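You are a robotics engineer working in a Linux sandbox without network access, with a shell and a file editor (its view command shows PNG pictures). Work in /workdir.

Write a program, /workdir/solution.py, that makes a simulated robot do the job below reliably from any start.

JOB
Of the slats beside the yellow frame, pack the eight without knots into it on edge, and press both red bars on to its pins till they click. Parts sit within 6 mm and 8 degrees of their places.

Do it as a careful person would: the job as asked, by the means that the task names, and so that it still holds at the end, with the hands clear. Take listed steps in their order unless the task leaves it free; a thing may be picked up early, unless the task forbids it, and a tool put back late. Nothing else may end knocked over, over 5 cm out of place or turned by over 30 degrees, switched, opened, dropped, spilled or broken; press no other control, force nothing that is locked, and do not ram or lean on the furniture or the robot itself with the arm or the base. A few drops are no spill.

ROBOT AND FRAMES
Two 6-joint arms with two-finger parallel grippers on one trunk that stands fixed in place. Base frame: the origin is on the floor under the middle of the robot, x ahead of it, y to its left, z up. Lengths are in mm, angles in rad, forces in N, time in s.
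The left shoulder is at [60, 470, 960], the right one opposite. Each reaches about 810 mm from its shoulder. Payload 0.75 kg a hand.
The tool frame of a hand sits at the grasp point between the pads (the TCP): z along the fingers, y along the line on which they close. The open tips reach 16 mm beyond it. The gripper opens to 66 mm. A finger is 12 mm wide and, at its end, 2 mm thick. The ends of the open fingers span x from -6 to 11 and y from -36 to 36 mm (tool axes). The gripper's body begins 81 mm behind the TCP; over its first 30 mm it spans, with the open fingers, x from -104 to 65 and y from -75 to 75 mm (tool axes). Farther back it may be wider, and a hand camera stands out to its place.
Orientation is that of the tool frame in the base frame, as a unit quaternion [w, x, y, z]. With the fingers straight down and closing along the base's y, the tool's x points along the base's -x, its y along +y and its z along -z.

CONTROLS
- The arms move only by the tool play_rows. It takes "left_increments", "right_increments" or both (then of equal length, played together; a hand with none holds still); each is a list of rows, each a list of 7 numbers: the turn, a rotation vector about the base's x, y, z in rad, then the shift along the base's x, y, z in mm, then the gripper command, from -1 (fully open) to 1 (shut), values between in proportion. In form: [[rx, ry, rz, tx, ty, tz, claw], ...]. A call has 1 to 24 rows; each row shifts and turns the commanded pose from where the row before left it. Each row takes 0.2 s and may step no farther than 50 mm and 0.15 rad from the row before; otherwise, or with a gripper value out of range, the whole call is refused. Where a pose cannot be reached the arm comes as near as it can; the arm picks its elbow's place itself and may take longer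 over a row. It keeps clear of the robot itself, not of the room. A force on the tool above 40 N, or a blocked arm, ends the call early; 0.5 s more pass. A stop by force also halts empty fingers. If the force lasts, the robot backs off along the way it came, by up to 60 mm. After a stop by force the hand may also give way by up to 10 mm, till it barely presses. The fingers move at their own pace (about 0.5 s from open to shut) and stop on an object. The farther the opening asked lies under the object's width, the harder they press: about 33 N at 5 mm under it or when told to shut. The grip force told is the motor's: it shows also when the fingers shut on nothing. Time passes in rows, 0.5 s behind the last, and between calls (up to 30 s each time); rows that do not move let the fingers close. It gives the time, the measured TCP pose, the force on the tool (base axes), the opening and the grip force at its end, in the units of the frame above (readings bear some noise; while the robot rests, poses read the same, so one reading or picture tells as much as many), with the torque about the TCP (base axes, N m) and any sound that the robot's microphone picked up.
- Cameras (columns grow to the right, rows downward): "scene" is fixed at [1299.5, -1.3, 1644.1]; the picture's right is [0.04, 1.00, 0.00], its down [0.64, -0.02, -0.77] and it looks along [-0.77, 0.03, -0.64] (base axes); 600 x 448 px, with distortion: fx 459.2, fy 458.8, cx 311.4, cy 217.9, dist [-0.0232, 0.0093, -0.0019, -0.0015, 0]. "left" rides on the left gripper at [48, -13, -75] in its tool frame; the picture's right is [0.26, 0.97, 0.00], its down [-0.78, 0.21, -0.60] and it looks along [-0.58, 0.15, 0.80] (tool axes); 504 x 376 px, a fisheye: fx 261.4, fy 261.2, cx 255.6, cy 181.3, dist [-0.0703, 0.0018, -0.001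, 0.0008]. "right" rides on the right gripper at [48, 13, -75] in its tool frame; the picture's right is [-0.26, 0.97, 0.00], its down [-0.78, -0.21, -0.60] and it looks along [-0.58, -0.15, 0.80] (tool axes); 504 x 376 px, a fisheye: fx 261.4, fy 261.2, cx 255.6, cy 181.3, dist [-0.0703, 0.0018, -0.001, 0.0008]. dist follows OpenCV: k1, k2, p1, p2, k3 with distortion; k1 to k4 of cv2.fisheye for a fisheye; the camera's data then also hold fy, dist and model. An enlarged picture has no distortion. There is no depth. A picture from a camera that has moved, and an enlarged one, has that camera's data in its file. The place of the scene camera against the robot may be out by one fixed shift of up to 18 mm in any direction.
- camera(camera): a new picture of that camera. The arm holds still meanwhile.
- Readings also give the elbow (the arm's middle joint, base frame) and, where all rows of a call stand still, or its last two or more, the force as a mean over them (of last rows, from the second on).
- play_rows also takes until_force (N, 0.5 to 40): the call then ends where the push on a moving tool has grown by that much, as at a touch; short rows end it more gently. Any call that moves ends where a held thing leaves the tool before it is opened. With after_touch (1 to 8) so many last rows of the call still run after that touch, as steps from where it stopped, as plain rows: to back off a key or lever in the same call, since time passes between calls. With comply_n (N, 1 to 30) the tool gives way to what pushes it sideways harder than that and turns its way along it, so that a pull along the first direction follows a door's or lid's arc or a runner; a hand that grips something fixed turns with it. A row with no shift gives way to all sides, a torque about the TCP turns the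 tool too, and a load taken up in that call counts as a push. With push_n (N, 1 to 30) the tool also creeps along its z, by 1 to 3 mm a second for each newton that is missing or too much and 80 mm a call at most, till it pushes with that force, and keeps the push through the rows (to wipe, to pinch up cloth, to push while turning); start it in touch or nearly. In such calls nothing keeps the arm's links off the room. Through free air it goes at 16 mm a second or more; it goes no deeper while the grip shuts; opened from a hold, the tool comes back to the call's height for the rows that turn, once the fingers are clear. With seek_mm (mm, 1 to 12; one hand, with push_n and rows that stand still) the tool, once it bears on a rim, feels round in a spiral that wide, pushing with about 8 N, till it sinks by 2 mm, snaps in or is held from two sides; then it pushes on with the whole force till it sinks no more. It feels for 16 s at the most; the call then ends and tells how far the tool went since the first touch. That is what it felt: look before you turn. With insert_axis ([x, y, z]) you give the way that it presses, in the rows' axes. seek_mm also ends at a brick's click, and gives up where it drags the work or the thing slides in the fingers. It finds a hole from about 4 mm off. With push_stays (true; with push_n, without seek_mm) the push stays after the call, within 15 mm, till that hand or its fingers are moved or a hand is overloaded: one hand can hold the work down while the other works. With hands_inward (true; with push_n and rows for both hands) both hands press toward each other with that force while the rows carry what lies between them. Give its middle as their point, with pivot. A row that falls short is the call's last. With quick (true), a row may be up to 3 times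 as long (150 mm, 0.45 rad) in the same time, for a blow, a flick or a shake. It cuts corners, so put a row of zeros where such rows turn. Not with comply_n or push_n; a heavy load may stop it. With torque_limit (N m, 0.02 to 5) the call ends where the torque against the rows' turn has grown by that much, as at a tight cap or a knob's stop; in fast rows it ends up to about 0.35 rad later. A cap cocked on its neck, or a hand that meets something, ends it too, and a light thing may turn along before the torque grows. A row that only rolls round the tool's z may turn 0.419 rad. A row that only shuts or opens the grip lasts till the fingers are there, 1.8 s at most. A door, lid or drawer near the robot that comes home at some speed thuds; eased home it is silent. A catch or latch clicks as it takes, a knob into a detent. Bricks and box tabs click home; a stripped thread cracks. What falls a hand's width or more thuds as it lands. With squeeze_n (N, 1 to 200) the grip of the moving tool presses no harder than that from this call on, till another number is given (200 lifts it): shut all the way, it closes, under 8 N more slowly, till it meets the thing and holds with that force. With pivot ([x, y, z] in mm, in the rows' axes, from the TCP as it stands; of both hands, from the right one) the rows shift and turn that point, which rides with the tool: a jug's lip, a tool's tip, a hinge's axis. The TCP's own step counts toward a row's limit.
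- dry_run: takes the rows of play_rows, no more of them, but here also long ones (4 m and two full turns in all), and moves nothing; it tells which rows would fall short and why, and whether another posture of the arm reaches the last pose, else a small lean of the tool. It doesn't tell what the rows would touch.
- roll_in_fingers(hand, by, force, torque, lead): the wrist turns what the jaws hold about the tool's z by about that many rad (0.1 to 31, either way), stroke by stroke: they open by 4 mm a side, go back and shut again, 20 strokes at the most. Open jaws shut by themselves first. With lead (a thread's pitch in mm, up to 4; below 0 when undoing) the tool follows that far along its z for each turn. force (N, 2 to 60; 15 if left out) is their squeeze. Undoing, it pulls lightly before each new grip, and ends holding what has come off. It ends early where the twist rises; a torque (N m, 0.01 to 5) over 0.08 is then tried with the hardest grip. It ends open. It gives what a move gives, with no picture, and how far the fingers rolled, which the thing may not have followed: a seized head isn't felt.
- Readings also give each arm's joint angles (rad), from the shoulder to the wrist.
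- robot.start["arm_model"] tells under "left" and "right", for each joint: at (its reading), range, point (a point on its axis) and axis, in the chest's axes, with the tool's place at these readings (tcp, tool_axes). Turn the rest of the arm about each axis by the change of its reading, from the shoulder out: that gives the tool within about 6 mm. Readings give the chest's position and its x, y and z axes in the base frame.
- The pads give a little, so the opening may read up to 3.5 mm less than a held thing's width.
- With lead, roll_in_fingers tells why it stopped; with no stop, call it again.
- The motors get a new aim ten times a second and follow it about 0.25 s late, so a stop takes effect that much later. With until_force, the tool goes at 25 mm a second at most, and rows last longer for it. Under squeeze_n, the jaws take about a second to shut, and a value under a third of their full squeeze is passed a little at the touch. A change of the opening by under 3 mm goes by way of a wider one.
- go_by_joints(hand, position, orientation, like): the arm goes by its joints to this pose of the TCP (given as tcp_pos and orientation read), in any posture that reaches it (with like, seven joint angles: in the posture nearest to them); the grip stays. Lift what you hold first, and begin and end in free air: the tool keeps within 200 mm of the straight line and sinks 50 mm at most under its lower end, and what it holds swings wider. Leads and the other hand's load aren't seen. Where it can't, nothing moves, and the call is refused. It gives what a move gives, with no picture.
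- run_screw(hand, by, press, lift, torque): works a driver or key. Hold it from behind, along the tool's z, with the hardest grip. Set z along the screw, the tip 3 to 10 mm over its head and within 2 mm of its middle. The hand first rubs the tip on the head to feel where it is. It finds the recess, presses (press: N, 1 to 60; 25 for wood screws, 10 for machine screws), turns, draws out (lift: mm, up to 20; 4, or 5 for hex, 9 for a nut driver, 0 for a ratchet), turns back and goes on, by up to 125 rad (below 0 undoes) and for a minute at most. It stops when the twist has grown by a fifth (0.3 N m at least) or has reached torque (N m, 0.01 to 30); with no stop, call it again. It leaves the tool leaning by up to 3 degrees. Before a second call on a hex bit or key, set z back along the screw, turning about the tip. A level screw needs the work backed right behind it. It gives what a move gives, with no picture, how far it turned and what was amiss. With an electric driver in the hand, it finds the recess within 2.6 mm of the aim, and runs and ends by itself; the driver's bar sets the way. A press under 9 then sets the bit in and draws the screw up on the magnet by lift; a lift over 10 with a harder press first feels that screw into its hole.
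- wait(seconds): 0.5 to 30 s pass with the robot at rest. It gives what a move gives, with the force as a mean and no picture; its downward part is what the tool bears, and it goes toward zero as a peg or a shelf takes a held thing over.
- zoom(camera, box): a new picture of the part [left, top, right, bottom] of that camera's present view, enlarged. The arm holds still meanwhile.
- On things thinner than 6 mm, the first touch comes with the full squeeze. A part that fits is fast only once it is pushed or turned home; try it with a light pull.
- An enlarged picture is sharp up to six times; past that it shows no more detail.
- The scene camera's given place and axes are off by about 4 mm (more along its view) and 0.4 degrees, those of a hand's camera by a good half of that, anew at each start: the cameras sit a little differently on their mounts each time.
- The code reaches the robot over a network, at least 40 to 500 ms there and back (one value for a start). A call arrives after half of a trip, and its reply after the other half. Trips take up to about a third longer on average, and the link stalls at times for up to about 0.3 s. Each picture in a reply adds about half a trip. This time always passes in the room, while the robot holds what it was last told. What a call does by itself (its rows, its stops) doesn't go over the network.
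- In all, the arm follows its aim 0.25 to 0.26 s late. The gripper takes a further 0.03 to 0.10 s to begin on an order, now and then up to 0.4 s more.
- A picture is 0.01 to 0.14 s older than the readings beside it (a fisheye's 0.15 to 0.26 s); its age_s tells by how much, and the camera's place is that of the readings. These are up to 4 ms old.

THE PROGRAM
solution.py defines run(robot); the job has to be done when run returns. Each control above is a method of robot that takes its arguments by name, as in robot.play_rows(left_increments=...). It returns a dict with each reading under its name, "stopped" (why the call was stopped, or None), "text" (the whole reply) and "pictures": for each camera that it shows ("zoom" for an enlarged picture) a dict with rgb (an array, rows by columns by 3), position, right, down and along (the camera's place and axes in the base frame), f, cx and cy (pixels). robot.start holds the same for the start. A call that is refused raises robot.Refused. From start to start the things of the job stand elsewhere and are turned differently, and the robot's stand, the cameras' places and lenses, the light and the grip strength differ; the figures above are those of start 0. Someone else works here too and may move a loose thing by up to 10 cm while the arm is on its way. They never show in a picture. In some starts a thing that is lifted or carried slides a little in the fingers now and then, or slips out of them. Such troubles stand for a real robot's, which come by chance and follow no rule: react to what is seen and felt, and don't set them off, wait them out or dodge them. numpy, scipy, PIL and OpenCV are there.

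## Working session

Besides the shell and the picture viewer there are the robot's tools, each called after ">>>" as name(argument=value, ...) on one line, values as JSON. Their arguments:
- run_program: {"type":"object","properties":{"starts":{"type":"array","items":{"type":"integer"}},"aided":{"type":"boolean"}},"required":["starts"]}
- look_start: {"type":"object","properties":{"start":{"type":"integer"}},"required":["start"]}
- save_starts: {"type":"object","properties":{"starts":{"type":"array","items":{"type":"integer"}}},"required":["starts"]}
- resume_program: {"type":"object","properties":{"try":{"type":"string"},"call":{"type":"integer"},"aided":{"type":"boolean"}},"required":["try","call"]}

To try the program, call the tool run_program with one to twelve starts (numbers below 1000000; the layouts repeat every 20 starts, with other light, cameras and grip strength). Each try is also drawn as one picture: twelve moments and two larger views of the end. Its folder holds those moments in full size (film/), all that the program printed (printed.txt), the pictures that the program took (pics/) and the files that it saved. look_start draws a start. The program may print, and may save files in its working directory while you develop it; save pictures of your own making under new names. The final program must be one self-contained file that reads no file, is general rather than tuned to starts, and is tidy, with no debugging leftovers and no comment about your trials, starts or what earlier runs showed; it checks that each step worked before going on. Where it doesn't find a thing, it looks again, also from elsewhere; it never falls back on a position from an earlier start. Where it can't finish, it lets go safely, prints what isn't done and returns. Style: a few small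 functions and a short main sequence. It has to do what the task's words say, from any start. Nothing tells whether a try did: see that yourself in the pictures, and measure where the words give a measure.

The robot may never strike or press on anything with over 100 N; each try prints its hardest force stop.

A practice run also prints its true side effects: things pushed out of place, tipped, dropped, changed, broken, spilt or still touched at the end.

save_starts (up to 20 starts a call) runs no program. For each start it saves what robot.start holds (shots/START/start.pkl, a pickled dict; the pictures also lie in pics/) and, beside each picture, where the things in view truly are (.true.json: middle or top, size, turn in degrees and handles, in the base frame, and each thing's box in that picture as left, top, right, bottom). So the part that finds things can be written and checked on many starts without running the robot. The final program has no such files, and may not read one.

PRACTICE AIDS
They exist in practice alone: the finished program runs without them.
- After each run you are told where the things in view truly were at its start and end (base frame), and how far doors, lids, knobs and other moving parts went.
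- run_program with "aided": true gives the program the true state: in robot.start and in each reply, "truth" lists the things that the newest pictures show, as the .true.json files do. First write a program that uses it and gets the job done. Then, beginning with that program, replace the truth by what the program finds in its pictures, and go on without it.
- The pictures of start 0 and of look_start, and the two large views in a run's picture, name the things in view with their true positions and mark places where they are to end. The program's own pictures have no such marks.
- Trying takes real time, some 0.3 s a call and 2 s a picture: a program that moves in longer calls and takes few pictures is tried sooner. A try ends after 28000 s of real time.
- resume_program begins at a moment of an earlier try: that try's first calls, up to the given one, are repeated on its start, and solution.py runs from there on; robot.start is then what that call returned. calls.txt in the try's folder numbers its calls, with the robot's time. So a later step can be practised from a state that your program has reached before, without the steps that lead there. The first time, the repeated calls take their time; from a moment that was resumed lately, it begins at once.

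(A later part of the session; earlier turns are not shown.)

>>> run_program(starts=[260,261,262,263,264,265,266,267,268,269,270,271], aided=false)

```text
start 260: the program ran to its end; ended at 1341 s after 756 calls; force stops 0; side effects: none; picture: runs/036_start260/film.png
truly, at the start (base frame, mm): pack frame middle [504.0, 97.0, 840.0], turned -95.0 degrees; clean short slat middle [560.0, 239.0, 807.0], turned -2.0 degrees; clean short slat middle [524.0, 321.0, 807.0], turned 1.0 degrees; clean short slat middle [541.0, 464.0, 807.0], turned -4.0 degrees; clean short slat middle [486.0, 554.0, 807.0], turned 1.0 degrees; clean short slat middle [480.0, -57.0, 807.0], turned -3.0 degrees; clean short slat middle [502.0, -218.0, 807.0], turned 4.0 degrees; clean short slat middle [505.0, -294.0, 807.0], turned 1.0 degrees; clean short slat middle [485.0, -380.0, 807.0], turned -10.0 degrees; keeper bar middle [454.0, 647.0, 808.0], turned -18.0 degrees; keeper bar middle [518.0, -496.0, 808.0], turned 10.0 degrees; knotty short slat middle [503.0, -130.0, 807.0], turned 1.0 degrees; rubber stamp middle [680.0, -260.0, 839.0], turned -82.0 degrees; meter on key middle [678.0, -170.0, 825.0], slid to -0.0 (shut 0.0, open 2.0); moisture meter middle [710.0, -170.0, 813.0], turned -90.0 degrees; knotty short slat middle [504.0, 392.0, 807.0], turned 0.0 degrees
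truly, at the end (base frame, mm): pack frame middle [476.0, 192.0, 840.0], turned -94.0 degrees; clean short slat middle [472.0, 137.0, 841.0], turned 176.0 degrees; clean short slat middle [474.0, 152.0, 841.0], turned 176.0 degrees; clean short slat middle [477.0, 167.0, 841.0], turned 176.0 degrees; clean short slat middle [477.0, 197.0, 841.0], turned -4.0 degrees; clean short slat middle [476.0, 182.0, 841.0], turned -4.0 degrees; clean short slat middle [478.0, 212.0, 841.0], turned -4.0 degrees; clean short slat middle [477.0, 227.0, 841.0], turned -4.0 degrees; clean short slat middle [479.0, 242.0, 841.0], turned -4.0 degrees; keeper bar middle [544.0, 186.0, 875.0], turned 86.0 degrees; keeper bar middle [408.0, 197.0, 875.0], turned 86.0 degrees; knotty short slat middle [504.0, 392.0, 807.0], turned 0.0 degrees; knotty short slat middle [503.0, -130.0, 807.0], turned 1.0 degrees
truly, parts that move: meter on key slides from 0 (shut) to 2 (open) mm: -0 at the start, -0 to -0 on the way, -0 at the end
A step failed: a part is not where it was expected.

start 261: the program ran to its end; ended at 1560 s after 699 calls; force stops 0; side effects: none; picture: runs/036_start261/film.png
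truly, at the start (base frame, mm): pack frame middle [460.0, 77.0, 840.0], turned -89.0 degrees; clean short slat middle [444.0, 223.0, 807.0], turned 6.0 degrees; clean short slat middle [437.0, 313.0, 807.0], turned 2.0 degrees; clean short slat middle [426.0, 474.0, 807.0], turned 1.0 degrees; clean short slat middle [434.0, 541.0, 807.0], turned 0.0 degrees; clean short slat middle [424.0, -49.0, 807.0], turned -2.0 degrees; clean short slat middle [416.0, -207.0, 807.0], turned 6.0 degrees; clean short slat middle [402.0, -292.0, 807.0], turned -3.0 degrees; clean short slat middle [382.0, -387.0, 807.0], turned 5.0 degrees; keeper bar middle [453.0, 623.0, 808.0], turned 171.0 degrees; keeper bar middle [365.0, -473.0, 808.0], turned -163.0 degrees; knotty short slat middle [403.0, -130.0, 807.0], turned 1.0 degrees; meter on key middle [578.0, -170.0, 825.0], slid to -0.0 (shut 0.0, open 2.0); rubber stamp middle [580.0, -260.0, 839.0], turned -82.0 degrees; moisture meter middle [610.0, -170.0, 813.0], turned -90.0 degrees; knotty short slat middle [403.0, 392.0, 807.0], turned 0.0 degrees
truly, at the end (base frame, mm): pack frame middle [460.0, 76.0, 840.0], turned -89.0 degrees; clean short slat middle [464.0, 22.0, 841.0], turned -179.0 degrees; clean short slat middle [462.0, 52.0, 841.0], turned -179.0 degrees; clean short slat middle [461.0, 82.0, 841.0], turned 1.0 degrees; clean short slat middle [460.0, 112.0, 841.0], turned 1.0 degrees; clean short slat middle [462.0, 37.0, 841.0], turned -179.0 degrees; clean short slat middle [461.0, 67.0, 841.0], turned 1.0 degrees; clean short slat middle [463.0, 97.0, 841.0], turned 1.0 degrees; clean short slat middle [458.0, 128.0, 841.0], turned 1.0 degrees; keeper bar middle [528.0, 78.0, 875.0], turned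 91.0 degrees; keeper bar middle [392.0, 75.0, 875.0], turned 91.0 degrees; knotty short slat middle [403.0, 392.0, 807.0], turned 0.0 degrees; knotty short slat middle [403.0, -130.0, 807.0], turned 1.0 degrees; wood crumb middle [584.0, 462.0, 802.0], turned -68.0 degrees; rubber stamp middle [580.0, -260.0, 839.0], turned -82.0 degrees; sanding block middle [600.0, -485.0, 815.0], turned -6.0 degrees
truly, parts that move: meter on key slides from 0 (shut) to 2 (open) mm: -0 at the start, -0 to -0 on the way, -0 at the end

start 262: the program ran to its end; ended at 1366 s after 759 calls; force stops 0; side effects: none; picture: runs/036_start262/film.png
truly, at the start (base frame, mm): pack frame middle [446.0, 91.0, 840.0], turned -91.0 degrees; clean short slat middle [488.0, 228.0, 807.0], turned 1.0 degrees; clean short slat middle [391.0, 311.0, 807.0], turned 2.0 degrees; clean short slat middle [388.0, 470.0, 807.0], turned -1.0 degrees; clean short slat middle [418.0, 560.0, 807.0], turned 8.0 degrees; clean short slat middle [432.0, -37.0, 807.0], turned -2.0 degrees; clean short slat middle [407.0, -207.0, 807.0], turned -5.0 degrees; clean short slat middle [393.0, -294.0, 807.0], turned 1.0 degrees; clean short slat middle [384.0, -403.0, 807.0], turned 2.0 degrees; keeper bar middle [391.0, 636.0, 808.0], turned -179.0 degrees; keeper bar middle [416.0, -517.0, 808.0], turned -4.0 degrees; knotty short slat middle [403.0, -130.0, 807.0], turned 1.0 degrees; meter on key middle [578.0, -170.0, 825.0], slid to -0.0 (shut 0.0, open 2.0); rubber stamp middle [580.0, -260.0, 839.0], turned -82.0 degrees; moisture meter middle [610.0, -170.0, 813.0], turned -90.0 degrees; knotty short slat middle [403.0, 392.0, 807.0], turned 0.0 degrees
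truly, at the end (base frame, mm): pack frame middle [446.0, 91.0, 840.0], turned -91.0 degrees; clean short slat middle [445.0, 36.0, 841.0], turned -1.0 degrees; clean short slat middle [447.0, 66.0, 841.0], turned -1.0 degrees; clean short slat middle [444.0, 96.0, 841.0], turned -1.0 degrees; clean short slat middle [446.0, 126.0, 841.0], turned -1.0 degrees; clean short slat middle [445.0, 51.0, 841.0], turned -1.0 degrees; clean short slat middle [445.0, 81.0, 841.0], turned -1.0 degrees; clean short slat middle [446.0, 111.0, 841.0], turned -1.0 degrees; clean short slat middle [449.0, 142.0, 841.0], turned -1.0 degrees; keeper bar middle [514.0, 90.0, 875.0], turned -91.0 degrees; keeper bar middle [378.0, 92.0, 875.0], turned -91.0 degrees; knotty short slat middle [403.0, 392.0, 807.0], turned 0.0 degrees; knotty short slat middle [403.0, -130.0, 807.0], turned 1.0 degrees; rubber stamp middle [580.0, -260.0, 839.0], turned -82.0 degrees; ink pad middle [620.0, -370.0, 808.0], turned -90.0 degrees; sanding block middle [600.0, -485.0, 815.0], turned -6.0 degrees
truly, parts that move: meter on key slides from 0 (shut) to 2 (open) mm: -0 at the start, -0 to -0 on the way, -0 at the end

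start 263: the program ran to its end; ended at 1314 s after 741 calls; force stops 0; side effects: none; picture: runs/036_start263/film.png
truly, at the start (base frame, mm): pack frame middle [514.0, 32.0, 840.0], turned -92.0 degrees; clean short slat middle [547.0, 175.0, 807.0], turned -8.0 degrees; clean short slat middle [538.0, 261.0, 807.0], turned -2.0 degrees; clean short slat middle [506.0, 412.0, 807.0], turned -1.0 degrees; clean short slat middle [515.0, 504.0, 807.0], turned 5.0 degrees; clean short slat middle [536.0, -104.0, 807.0], turned -4.0 degrees; clean short slat middle [520.0, -268.0, 807.0], turned -1.0 degrees; clean short slat middle [485.0, -353.0, 807.0], turned 0.0 degrees; clean short slat middle [504.0, -434.0, 807.0], turned 1.0 degrees; keeper bar middle [570.0, 573.0, 808.0], turned -2.0 degrees; keeper bar middle [489.0, -562.0, 808.0], turned -64.0 degrees; knotty short slat middle [503.0, -180.0, 807.0], turned 1.0 degrees; knotty short slat middle [503.0, 342.0, 807.0], turned 0.0 degrees; meter on key middle [678.0, -220.0, 825.0], slid to -0.0 (shut 0.0, open 2.0); rubber stamp middle [680.0, -310.0, 839.0], turned -82.0 degrees; moisture meter middle [710.0, -220.0, 813.0], turned -90.0 degrees
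truly, at the end (base frame, mm): pack frame middle [504.0, 125.0, 840.0], turned -96.0 degrees; clean short slat middle [499.0, 71.0, 841.0], turned 174.0 degrees; clean short slat middle [500.0, 86.0, 841.0], turned 174.0 degrees; clean short slat middle [501.0, 101.0, 841.0], turned -6.0 degrees; clean short slat middle [505.0, 131.0, 841.0], turned -6.0 degrees; clean short slat middle [502.0, 116.0, 841.0], turned -6.0 degrees; clean short slat middle [506.0, 146.0, 841.0], turned -6.0 degrees; clean short slat middle [508.0, 161.0, 841.0], turned -6.0 degrees; clean short slat middle [511.0, 178.0, 841.0], turned -5.0 degrees; keeper bar middle [571.0, 119.0, 875.0], turned -96.0 degrees; keeper bar middle [436.0, 132.0, 875.0], turned 84.0 degrees; knotty short slat middle [503.0, 342.0, 807.0], turned 0.0 degrees; knotty short slat middle [503.0, -180.0, 807.0], turned 1.0 degrees
truly, parts that move: meter on key slides from 0 (shut) to 2 (open) mm: -0 at the start, -0 to -0 on the way, -0 at the end

start 264: the program ran to its end; ended at 1284 s after 717 calls; force stops 0; side effects: none; picture: runs/036_start264/film.png
truly, at the start (base frame, mm): pack frame middle [359.0, 75.0, 840.0], turned -91.0 degrees; clean short slat middle [396.0, 208.0, 807.0], turned 3.0 degrees; clean short slat middle [361.0, 294.0, 807.0], turned 4.0 degrees; clean short slat middle [328.0, 487.0, 807.0], turned -2.0 degrees; clean short slat middle [355.0, 556.0, 807.0], turned 0.0 degrees; clean short slat middle [387.0, -51.0, 807.0], turned -3.0 degrees; clean short slat middle [354.0, -223.0, 807.0], turned -2.0 degrees; clean short slat middle [333.0, -296.0, 807.0], turned 1.0 degrees; clean short slat middle [345.0, -366.0, 807.0], turned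 0.0 degrees; keeper bar middle [388.0, 658.0, 808.0], turned -28.0 degrees; keeper bar middle [334.0, -490.0, 808.0], turned 84.0 degrees; knotty short slat middle [353.0, -130.0, 807.0], turned 1.0 degrees; meter on key middle [528.0, -170.0, 825.0], slid to -0.0 (shut 0.0, open 2.0); rubber stamp middle [530.0, -260.0, 839.0], turned -82.0 degrees; moisture meter middle [560.0, -170.0, 813.0], turned -90.0 degrees; ink pad middle [570.0, -370.0, 808.0], turned -90.0 degrees
truly, at the end (base frame, mm): pack frame middle [359.0, 74.0, 840.0], turned -91.0 degrees; clean short slat middle [359.0, 20.0, 841.0], turned -1.0 degrees; clean short slat middle [358.0, 50.0, 841.0], turned 179.0 degrees; clean short slat middle [359.0, 80.0, 841.0], turned 179.0 degrees; clean short slat middle [359.0, 110.0, 841.0], turned 179.0 degrees; clean short slat middle [359.0, 35.0, 841.0], turned 179.0 degrees; clean short slat middle [360.0, 65.0, 841.0], turned -1.0 degrees; clean short slat middle [358.0, 95.0, 841.0], turned -1.0 degrees; clean short slat middle [361.0, 125.0, 841.0], turned -1.0 degrees; keeper bar middle [427.0, 74.0, 875.0], turned 89.0 degrees; keeper bar middle [291.0, 75.0, 875.0], turned 89.0 degrees; knotty short slat middle [354.0, 392.0, 807.0], turned 0.0 degrees; knotty short slat middle [353.0, -130.0, 807.0], turned 1.0 degrees; sanding block middle [550.0, -485.0, 815.0], turned -6.0 degrees; ink pad middle [570.0, -370.0, 808.0], turned -90.0 degrees; rubber stamp middle [530.0, -260.0, 839.0], turned -82.0 degrees
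truly, parts that move: meter on key slides from 0 (shut) to 2 (open) mm: -0 at the start, -0 to -0 on the way, -0 at the end
A step failed: a part is not where it was expected.

start 265: the program ran to its end; ended at 1556 s after 735 calls; force stops 0; side effects: none; picture: runs/036_start265/film.png
truly, at the start (base frame, mm): pack frame middle [529.0, 79.0, 840.0], turned -87.0 degrees; clean short slat middle [513.0, 228.0, 807.0], turned -1.0 degrees; clean short slat middle [509.0, 310.0, 807.0], turned 4.0 degrees; clean short slat middle [490.0, 463.0, 807.0], turned 2.0 degrees; clean short slat middle [484.0, 553.0, 807.0], turned 5.0 degrees; clean short slat middle [505.0, -48.0, 807.0], turned 0.0 degrees; clean short slat middle [512.0, -224.0, 807.0], turned -1.0 degrees; clean short slat middle [518.0, -297.0, 807.0], turned -2.0 degrees; clean short slat middle [502.0, -376.0, 807.0], turned 0.0 degrees; keeper bar middle [470.0, 647.0, 808.0], turned -19.0 degrees; keeper bar middle [550.0, -509.0, 808.0], turned -123.0 degrees; knotty short slat middle [503.0, -130.0, 807.0], turned 1.0 degrees; meter on key middle [678.0, -170.0, 825.0], slid to -0.0 (shut 0.0, open 2.0); knotty short slat middle [503.0, 392.0, 807.0], turned 0.0 degrees; rubber stamp middle [680.0, -260.0, 839.0], turned -82.0 degrees; moisture meter middle [710.0, -170.0, 813.0], turned -90.0 degrees
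truly, at the end (base frame, mm): pack frame middle [502.0, 169.0, 840.0], turned -90.0 degrees; clean short slat middle [502.0, 114.0, 841.0], turned 180.0 degrees; clean short slat middle [502.0, 129.0, 841.0], turned 0.0 degrees; clean short slat middle [501.0, 159.0, 841.0], turned 0.0 degrees; clean short slat middle [503.0, 174.0, 841.0], turned 0.0 degrees; clean short slat middle [502.0, 144.0, 841.0], turned 0.0 degrees; clean short slat middle [503.0, 189.0, 841.0], turned 0.0 degrees; clean short slat middle [502.0, 205.0, 841.0], turned 0.0 degrees; clean short slat middle [502.0, 220.0, 841.0], turned 0.0 degrees; keeper bar middle [570.0, 169.0, 875.0], turned -90.0 degrees; keeper bar middle [434.0, 169.0, 875.0], turned -90.0 degrees; knotty short slat middle [503.0, 392.0, 807.0], turned 0.0 degrees; knotty short slat middle [503.0, -130.0, 807.0], turned 1.0 degrees
truly, parts that move: meter on key slides from 0 (shut) to 2 (open) mm: -0 at the start, -0 to -0 on the way, -0 at the end

start 266: the program ran to its end; ended at 1340 s after 759 calls; force stops 0; side effects: none; picture: runs/036_start266/film.png
truly, at the start (base frame, mm): pack frame middle [545.0, 90.0, 840.0], turned -100.0 degrees; clean short slat middle [505.0, 228.0, 807.0], turned 0.0 degrees; clean short slat middle [479.0, 321.0, 807.0], turned -1.0 degrees; clean short slat middle [524.0, 471.0, 807.0], turned 8.0 degrees; clean short slat middle [526.0, 558.0, 807.0], turned 0.0 degrees; clean short slat middle [530.0, -58.0, 807.0], turned -2.0 degrees; clean short slat middle [485.0, -206.0, 807.0], turned 3.0 degrees; clean short slat middle [507.0, -282.0, 807.0], turned -2.0 degrees; clean short slat middle [519.0, -378.0, 807.0], turned -5.0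 degrees; keeper bar middle [489.0, 645.0, 808.0], turned 0.0 degrees; keeper bar middle [470.0, -475.0, 808.0], turned 24.0 degrees; knotty short slat middle [503.0, -130.0, 807.0], turned 1.0 degrees; knotty short slat middle [503.0, 392.0, 807.0], turned 0.0 degrees; meter on key middle [678.0, -170.0, 825.0], slid to -0.0 (shut 0.0, open 2.0); rubber stamp middle [680.0, -260.0, 839.0], turned -82.0 degrees
truly, at the end (base frame, mm): pack frame middle [500.0, 186.0, 840.0], turned -93.0 degrees; clean short slat middle [495.0, 131.0, 841.0], turned 177.0 degrees; clean short slat middle [497.0, 146.0, 841.0], turned -3.0 degrees; clean short slat middle [499.0, 161.0, 841.0], turned -3.0 degrees; clean short slat middle [502.0, 191.0, 841.0], turned -3.0 degrees; clean short slat middle [501.0, 176.0, 841.0], turned -3.0 degrees; clean short slat middle [501.0, 206.0, 841.0], turned -3.0 degrees; clean short slat middle [501.0, 221.0, 841.0], turned -3.0 degrees; clean short slat middle [502.0, 238.0, 841.0], turned -4.0 degrees; keeper bar middle [568.0, 181.0, 875.0], turned -93.0 degrees; keeper bar middle [432.0, 190.0, 875.0], turned -94.0 degrees; knotty short slat middle [503.0, 392.0, 807.0], turned 0.0 degrees; knotty short slat middle [503.0, -130.0, 807.0], turned 1.0 degrees
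truly, parts that move: meter on key slides from 0 (shut) to 2 (open) mm: -0 at the start, -0 to -0 on the way, -0 at the end
A step failed: a part is not where it was expected.

start 267: the program ran to its end; ended at 1618 s after 743 calls; force stops 0; side effects: none; picture: runs/036_start267/film.png
truly, at the start (base frame, mm): pack frame middle [525.0, 101.0, 840.0], turned -90.0 degrees; clean short slat middle [538.0, 227.0, 807.0], turned -1.0 degrees; clean short slat middle [483.0, 305.0, 807.0], turned 2.0 degrees; clean short slat middle [520.0, 486.0, 807.0], turned 0.0 degrees; clean short slat middle [488.0, 557.0, 807.0], turned -2.0 degrees; clean short slat middle [592.0, -42.0, 807.0], turned -6.0 degrees; clean short slat middle [491.0, -226.0, 807.0], turned 0.0 degrees; clean short slat middle [505.0, -294.0, 807.0], turned 1.0 degrees; clean short slat middle [494.0, -366.0, 807.0], turned 1.0 degrees; keeper bar middle [470.0, 654.0, 808.0], turned -14.0 degrees; keeper bar middle [497.0, -496.0, 808.0], turned -26.0 degrees; knotty short slat middle [503.0, -130.0, 807.0], turned 1.0 degrees; meter on key middle [678.0, -170.0, 825.0], slid to -0.0 (shut 0.0, open 2.0); rubber stamp middle [680.0, -260.0, 839.0], turned -82.0 degrees; knotty short slat middle [504.0, 392.0, 807.0], turned 0.0 degrees; moisture meter middle [710.0, -170.0, 813.0], turned -90.0 degrees
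truly, at the end (base frame, mm): pack frame middle [478.0, 172.0, 840.0], turned -89.0 degrees; clean short slat middle [479.0, 117.0, 841.0], turned -179.0 degrees; clean short slat middle [478.0, 132.0, 841.0], turned 1.0 degrees; clean short slat middle [478.0, 162.0, 841.0], turned 1.0 degrees; clean short slat middle [477.0, 177.0, 841.0], turned -179.0 degrees; clean short slat middle [477.0, 147.0, 841.0], turned 1.0 degrees; clean short slat middle [477.0, 192.0, 841.0], turned 1.0 degrees; clean short slat middle [477.0, 207.0, 841.0], turned 1.0 degrees; clean short slat middle [476.0, 225.0, 841.0], turned 2.0 degrees; keeper bar middle [546.0, 173.0, 875.0], turned -89.0 degrees; keeper bar middle [410.0, 170.0, 875.0], turned 91.0 degrees; knotty short slat middle [504.0, 392.0, 807.0], turned 0.0 degrees; knotty short slat middle [503.0, -130.0, 807.0], turned 1.0 degrees
truly, parts that move: meter on key slides from 0 (shut) to 2 (open) mm: -0 at the start, -0 to -0 on the way, -0 at the end

start 268: the program ran to its end; ended at 1492 s after 763 calls; force stops 0; side effects: none; picture: runs/036_start268/film.png
truly, at the start (base frame, mm): pack frame middle [387.0, 82.0, 840.0], turned -92.0 degrees; clean short slat middle [421.0, 219.0, 807.0], turned 178.0 degrees; clean short slat middle [509.0, 321.0, 807.0], turned 1.0 degrees; clean short slat middle [377.0, 486.0, 807.0], turned 2.0 degrees; clean short slat middle [403.0, 566.0, 807.0], turned -4.0 degrees; clean short slat middle [377.0, -61.0, 807.0], turned 1.0 degrees; clean short slat middle [381.0, -199.0, 807.0], turned 180.0 degrees; clean short slat middle [421.0, -286.0, 807.0], turned -1.0 degrees; clean short slat middle [386.0, -373.0, 807.0], turned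 1.0 degrees; keeper bar middle [361.0, 662.0, 808.0], turned 180.0 degrees; keeper bar middle [369.0, -504.0, 808.0], turned -1.0 degrees; knotty short slat middle [403.0, -130.0, 807.0], turned 1.0 degrees; knotty short slat middle [404.0, 392.0, 807.0], turned 0.0 degrees; meter on key middle [578.0, -170.0, 825.0], slid to -0.0 (shut 0.0, open 2.0); rubber stamp middle [580.0, -260.0, 839.0], turned -82.0 degrees; moisture meter middle [610.0, -170.0, 813.0], turned -90.0 degrees
truly, at the end (base frame, mm): pack frame middle [465.0, 79.0, 840.0], turned -92.0 degrees; clean short slat middle [465.0, 25.0, 841.0], turned -2.0 degrees; clean short slat middle [464.0, 55.0, 841.0], turned 178.0 degrees; clean short slat middle [463.0, 85.0, 841.0], turned -2.0 degrees; clean short slat middle [466.0, 115.0, 841.0], turned -2.0 degrees; clean short slat middle [465.0, 40.0, 841.0], turned 178.0 degrees; clean short slat middle [465.0, 70.0, 841.0], turned 178.0 degrees; clean short slat middle [467.0, 100.0, 841.0], turned -2.0 degrees; clean short slat middle [468.0, 130.0, 841.0], turned -2.0 degrees; keeper bar middle [533.0, 76.0, 875.0], turned -92.0 degrees; keeper bar middle [397.0, 82.0, 875.0], turned -92.0 degrees; knotty short slat middle [404.0, 392.0, 807.0], turned 0.0 degrees; knotty short slat middle [403.0, -130.0, 807.0], turned 1.0 degrees; rubber stamp middle [580.0, -260.0, 839.0], turned -82.0 degrees; ink pad middle [620.0, -370.0, 808.0], turned -90.0 degrees; sanding block middle [600.0, -485.0, 815.0], turned -6.0 degrees
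truly, parts that move: meter on key slides from 0 (shut) to 2 (open) mm: -0 at the start, -0 to -0 on the way, -0 at the end
A step failed: a part is not where it was expected.

start 269: the program ran to its end; ended at 1428 s after 740 calls; force stops 0; side effects: none; picture: runs/036_start269/film.png
truly, at the start (base frame, mm): pack frame middle [462.0, 82.0, 840.0], turned -93.0 degrees; clean short slat middle [480.0, 213.0, 807.0], turned 1.0 degrees; clean short slat middle [457.0, 305.0, 807.0], turned 171.0 degrees; clean short slat middle [465.0, 477.0, 807.0], turned 6.0 degrees; clean short slat middle [468.0, 557.0, 807.0], turned 2.0 degrees; clean short slat middle [472.0, -56.0, 807.0], turned -3.0 degrees; clean short slat middle [443.0, -209.0, 807.0], turned -4.0 degrees; clean short slat middle [467.0, -290.0, 807.0], turned 0.0 degrees; clean short slat middle [432.0, -368.0, 807.0], turned -3.0 degrees; keeper bar middle [422.0, 641.0, 808.0], turned 161.0 degrees; keeper bar middle [433.0, -495.0, 808.0], turned 42.0 degrees; knotty short slat middle [453.0, -130.0, 807.0], turned 1.0 degrees; meter on key middle [628.0, -170.0, 825.0], slid to -0.0 (shut 0.0, open 2.0); rubber stamp middle [630.0, -260.0, 839.0], turned -82.0 degrees; moisture meter middle [660.0, -170.0, 813.0], turned -90.0 degrees; ink pad middle [670.0, -370.0, 808.0], turned -90.0 degrees
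truly, at the end (base frame, mm): pack frame middle [462.0, 82.0, 840.0], turned -93.0 degrees; clean short slat middle [460.0, 28.0, 841.0], turned -3.0 degrees; clean short slat middle [461.0, 58.0, 841.0], turned 177.0 degrees; clean short slat middle [461.0, 88.0, 841.0], turned -3.0 degrees; clean short slat middle [466.0, 118.0, 841.0], turned -3.0 degrees; clean short slat middle [461.0, 43.0, 841.0], turned -3.0 degrees; clean short slat middle [463.0, 73.0, 841.0], turned -3.0 degrees; clean short slat middle [466.0, 103.0, 841.0], turned -3.0 degrees; clean short slat middle [464.0, 135.0, 841.0], turned -3.0 degrees; keeper bar middle [530.0, 78.0, 875.0], turned -93.0 degrees; keeper bar middle [394.0, 85.0, 875.0], turned 87.0 degrees; knotty short slat middle [454.0, 392.0, 807.0], turned 0.0 degrees; knotty short slat middle [453.0, -130.0, 807.0], turned 1.0 degrees
truly, parts that move: meter on key slides from 0 (shut) to 2 (open) mm: -0 at the start, -0 to -0 on the way, -0 at the end; gauge plunger slides from 0 (shut) to 40 (open) mm: -0 at the start, -0 to -0 on the way, -0 at the end

start 270: the program ran to its end; ended at 1496 s after 726 calls; force stops 0; side effects: none; picture: runs/036_start270/film.png
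truly, at the start (base frame, mm): pack frame middle [610.0, 93.0, 840.0], turned -94.0 degrees; clean short slat middle [582.0, 238.0, 807.0], turned -2.0 degrees; clean short slat middle [540.0, 317.0, 807.0], turned 1.0 degrees; clean short slat middle [534.0, 458.0, 807.0], turned 0.0 degrees; clean short slat middle [559.0, 540.0, 807.0], turned -3.0 degrees; clean short slat middle [546.0, -54.0, 807.0], turned -4.0 degrees; clean short slat middle [559.0, -216.0, 807.0], turned 5.0 degrees; clean short slat middle [555.0, -294.0, 807.0], turned 1.0 degrees; clean short slat middle [556.0, -385.0, 807.0], turned -1.0 degrees; keeper bar middle [595.0, 659.0, 808.0], turned -20.0 degrees; keeper bar middle [510.0, -468.0, 808.0], turned -165.0 degrees; knotty short slat middle [553.0, -130.0, 807.0], turned 1.0 degrees
truly, at the end (base frame, mm): pack frame middle [547.0, 164.0, 840.0], turned -85.0 degrees; clean short slat middle [553.0, 110.0, 841.0], turned -175.0 degrees; clean short slat middle [551.0, 124.0, 841.0], turned -175.0 degrees; clean short slat middle [549.0, 154.0, 841.0], turned 5.0 degrees; clean short slat middle [548.0, 170.0, 841.0], turned -175.0 degrees; clean short slat middle [550.0, 139.0, 841.0], turned 5.0 degrees; clean short slat middle [548.0, 185.0, 841.0], turned 5.0 degrees; clean short slat middle [545.0, 200.0, 841.0], turned -175.0 degrees; clean short slat middle [543.0, 215.0, 841.0], turned 5.0 degrees; keeper bar middle [615.0, 169.0, 875.0], turned -85.0 degrees; keeper bar middle [479.0, 158.0, 875.0], turned -86.0 degrees; knotty short slat middle [554.0, 392.0, 807.0], turned 0.0 degrees
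truly, parts that move: meter on key slides from 0 (shut) to 2 (open) mm: -0 at the start, -0 to -0 on the way, -0 at the end

start 271: the program ran to its end; ended at 1629 s after 843 calls; force stops 0; side effects: none; picture: runs/036_start271/film.png
truly, at the start (base frame, mm): pack frame middle [558.0, -13.0, 840.0], turned -90.0 degrees; clean short slat middle [590.0, 135.0, 807.0], turned -1.0 degrees; clean short slat middle [627.0, 218.0, 807.0], turned 2.0 degrees; clean short slat middle [576.0, 358.0, 807.0], turned 1.0 degrees; clean short slat middle [536.0, 449.0, 807.0], turned -1.0 degrees; clean short slat middle [596.0, -150.0, 807.0], turned 3.0 degrees; clean short slat middle [547.0, -317.0, 807.0], turned 4.0 degrees; clean short slat middle [547.0, -395.0, 807.0], turned -3.0 degrees; clean short slat middle [536.0, -471.0, 807.0], turned 0.0 degrees; keeper bar middle [506.0, 541.0, 808.0], turned -7.0 degrees; keeper bar middle [510.0, -601.0, 808.0], turned 66.0 degrees; knotty short slat middle [553.0, 292.0, 807.0], turned 0.0 degrees; knotty short slat middle [553.0, -230.0, 807.0], turned 1.0 degrees
truly, at the end (base frame, mm): pack frame middle [530.0, -81.0, 840.0], turned -93.0 degrees; clean short slat middle [533.0, -57.0, 841.0], turned -3.0 degrees; clean short slat middle [529.0, -88.0, 841.0], turned -3.0 degrees; clean short slat middle [529.0, -118.0, 841.0], turned 177.0 degrees; clean short slat middle [526.0, -133.0, 841.0], turned -3.0 degrees; clean short slat middle [532.0, -27.0, 841.0], turned -3.0 degrees; clean short slat middle [533.0, -42.0, 841.0], turned 177.0 degrees; clean short slat middle [531.0, -72.0, 841.0], turned 177.0 degrees; clean short slat middle [531.0, -103.0, 841.0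], turned -3.0 degrees; keeper bar middle [462.0, -77.0, 875.0], turned 87.0 degrees; keeper bar middle [597.0, -85.0, 875.0], turned -93.0 degrees; knotty short slat middle [553.0, 292.0, 807.0], turned 0.0 degrees; knotty short slat middle [553.0, -230.0, 807.0], turned 1.0 degrees
truly, parts that move: meter on key slides from 0 (shut) to 2 (open) mm: -0 at the start, -0 to -0 on the way, -0 at the end
A step failed: a part slipped out of the left hand.
A step failed: a part is not where it was expected.
A step failed: a part slipped out of the right hand.
```

View /workdir/runs/036_start271/film.png

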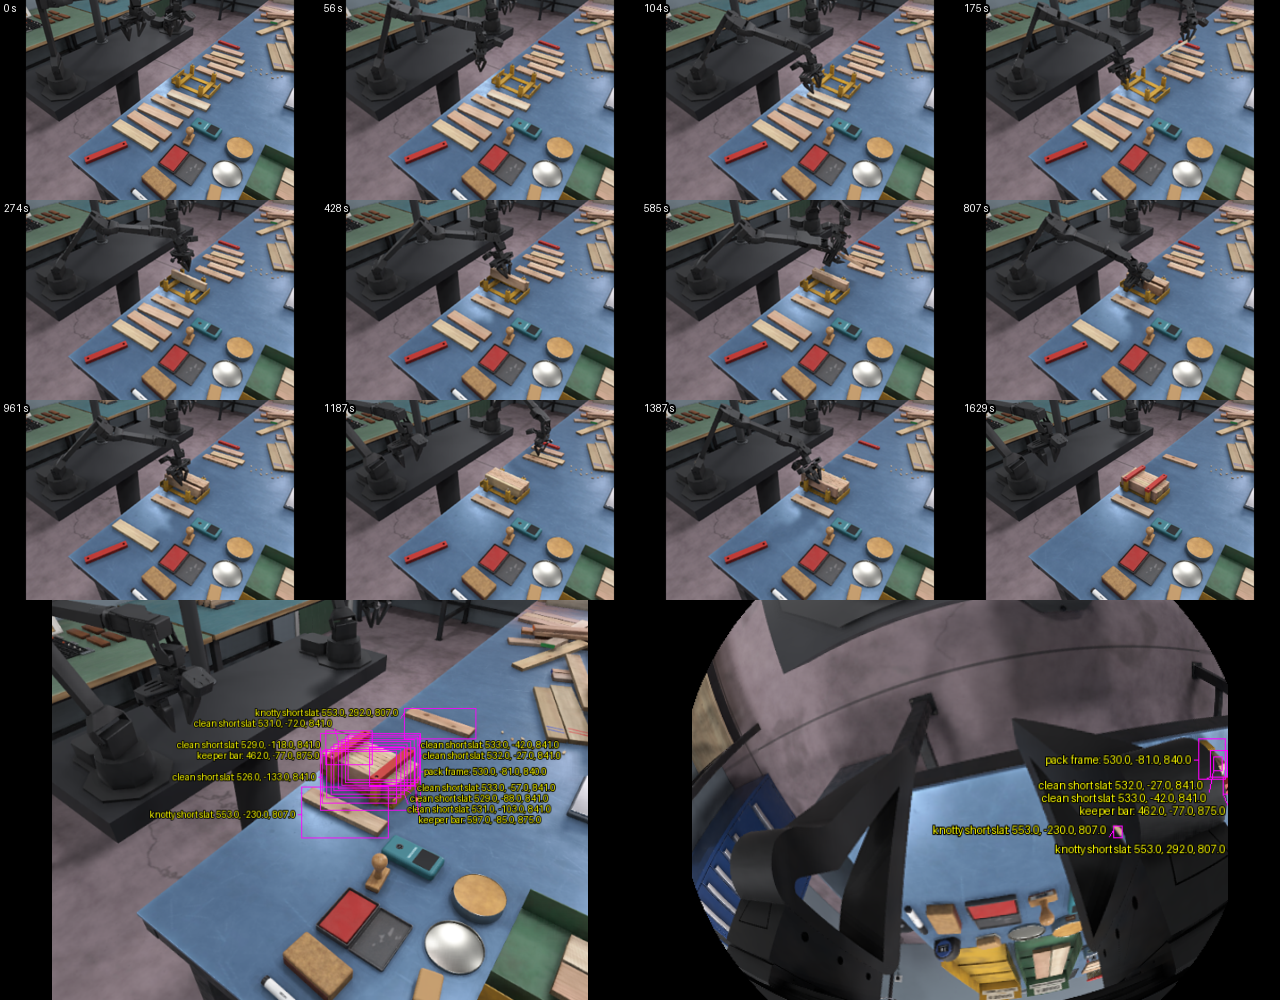

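```bash
cd /workdir && ls runs/036_start260 runs/036_start260/film; for s in 260 261 262 263 264 265 266 267 268 269 270 271; do echo -n "$s clicks: "; grep -ci click runs/036_start$s/calls.txt; done; head -5 runs/036_start260/calls.txt; cat runs/036_start260/printed.txt
```

```text
runs/036_start260:
calls.txt
film
film.png
pics
printed.txt
solution.py

runs/036_start260/film:
00_0s.png
01_35s.png
02_102s.png
03_151s.png
04_220s.png
05_310s.png
06_485s.png
07_643s.png
08_798s.png
09_939s.png
10_1164s.png
11_1341s.png
260 clicks: 0
261 clicks: 0
262 clicks: 0
263 clicks: 0
264 clicks: 0
265 clicks: 0
266 clicks: 0
267 clicks: 0
268 clicks: 0
269 clicks: 0
270 clicks: 0
271 clicks: 0
1 0.9 s go_by_joints
2 6.3 s play_rows
3 7.9 s play_rows
4 8.8 s go_by_joints
5 14.2 s play_rows
A step failed: a part is not where it was expected.
```

```bash
cd /workdir && cat > /tmp/measure.py <<'EOF'
import numpy as np, sys
def report(ends):
    for start, (frame, slats, bars) in ends.items():
        a = np.radians(frame[2] + 90); R = np.array([[np.cos(a), -np.sin(a)], [np.sin(a), np.cos(a)]])
        loc = lambda rows: np.array([[*((np.array(r[:2]) - frame[:2]) @ R), r[2]] for r in rows])
        s = loc(slats); s = s[np.argsort(s[:, 1])]; b = loc(bars); b = b[np.argsort(b[:, 0])]
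        ds = np.hypot(s[:, 0], s[:, 1] - (np.arange(8) - 3.5) * 15.25)
        db = np.hypot(b[:, 0] - [-68, 68], b[:, 1])
        ang = lambda v, ref: np.abs((v - ref + 90) % 180 - 90).max()
        print(start, "slats %.1f mm %.0f deg; bars %.1f mm %.0f deg" % (ds.max(), ang(s[:, 2], frame[2] + 90), db.max(), ang(b[:, 2], frame[2])))
if __name__ == "__main__":
  report({
260: ((476,192,-94),[(472,137,176),(474,152,176),(477,167,176),(477,197,-4),(476,182,-4),(478,212,-4),(477,227,-4),(479,242,-4)],[(544,186,86),(408,197,86)]),
261: ((460,76,-89),[(464,22,-179),(462,52,-179),(461,82,1),(460,112,1),(462,37,-179),(461,67,1),(463,97,1),(458,128,1)],[(528,78,91),(392,75,91)]),
262: ((446,91,-91),[(445,36,-1),(447,66,-1),(444,96,-1),(446,126,-1),(445,51,-1),(445,81,-1),(446,111,-1),(449,142,-1)],[(514,90,-91),(378,92,-91)]),
263: ((504,125,-96),[(499,71,174),(500,86,174),(501,101,-6),(505,131,-6),(502,116,-6),(506,146,-6),(508,161,-6),(511,178,-5)],[(571,119,-96),(436,132,84)]),
264: ((359,74,-91),[(359,20,-1),(358,50,179),(359,80,179),(359,110,179),(359,35,179),(360,65,-1),(358,95,-1),(361,125,-1)],[(427,74,89),(291,75,89)]),
265: ((502,169,-90),[(502,114,180),(502,129,0),(501,159,0),(503,174,0),(502,144,0),(503,189,0),(502,205,0),(502,220,0)],[(570,169,-90),(434,169,-90)]),
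266: ((500,186,-93),[(495,131,177),(497,146,-3),(499,161,-3),(502,191,-3),(501,176,-3),(501,206,-3),(501,221,-3),(502,238,-4)],[(568,181,-93),(432,190,-94)]),
267: ((478,172,-89),[(479,117,-179),(478,132,1),(478,162,1),(477,177,-179),(477,147,1),(477,192,1),(477,207,1),(476,225,2)],[(546,173,-89),(410,170,91)]),
268: ((465,79,-92),[(465,25,-2),(464,55,178),(463,85,-2),(466,115,-2),(465,40,178),(465,70,178),(467,100,-2),(468,130,-2)],[(533,76,-92),(397,82,-92)]),
269: ((462,82,-93),[(460,28,-3),(461,58,177),(461,88,-3),(466,118,-3),(461,43,-3),(463,73,-3),(466,103,-3),(464,135,-3)],[(530,78,-93),(394,85,87)]),
270: ((547,164,-85),[(553,110,-175),(551,124,-175),(549,154,5),(548,170,-175),(550,139,5),(548,185,5),(545,200,-175),(543,215,5)],[(615,169,-85),(479,158,-86)]),
271: ((530,-81,-93),[(533,-57,-3),(529,-88,-3),(529,-118,177),(526,-133,-3),(532,-27,-3),(533,-42,177),(531,-72,177),(531,-103,-3)],[(462,-77,87),(597,-85,-93)]),
})
EOF
python /tmp/measure.py; cmp solution.py runs/036_start260/solution.py && echo same
```

```text
260 slats 3.5 mm 0 deg; bars 1.3 mm 0 deg
261 slats 3.9 mm 0 deg; bars 0.8 mm 0 deg
262 slats 3.4 mm 0 deg; bars 0.2 mm 0 deg
263 slats 1.9 mm 1 deg; bars 1.3 mm 0 deg
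264 slats 2.6 mm 0 deg; bars 1.2 mm 0 deg
265 slats 3.0 mm 0 deg; bars 0.0 mm 0 deg
266 slats 3.2 mm 1 deg; bars 1.4 mm 1 deg
267 slats 3.1 mm 1 deg; bars 0.8 mm 0 deg
268 slats 2.8 mm 0 deg; bars 0.6 mm 0 deg
269 slats 3.4 mm 0 deg; bars 0.6 mm 0 deg
270 slats 3.5 mm 0 deg; bars 1.0 mm 1 deg
271 slats 2.4 mm 0 deg; bars 1.0 mm 0 deg
same
```

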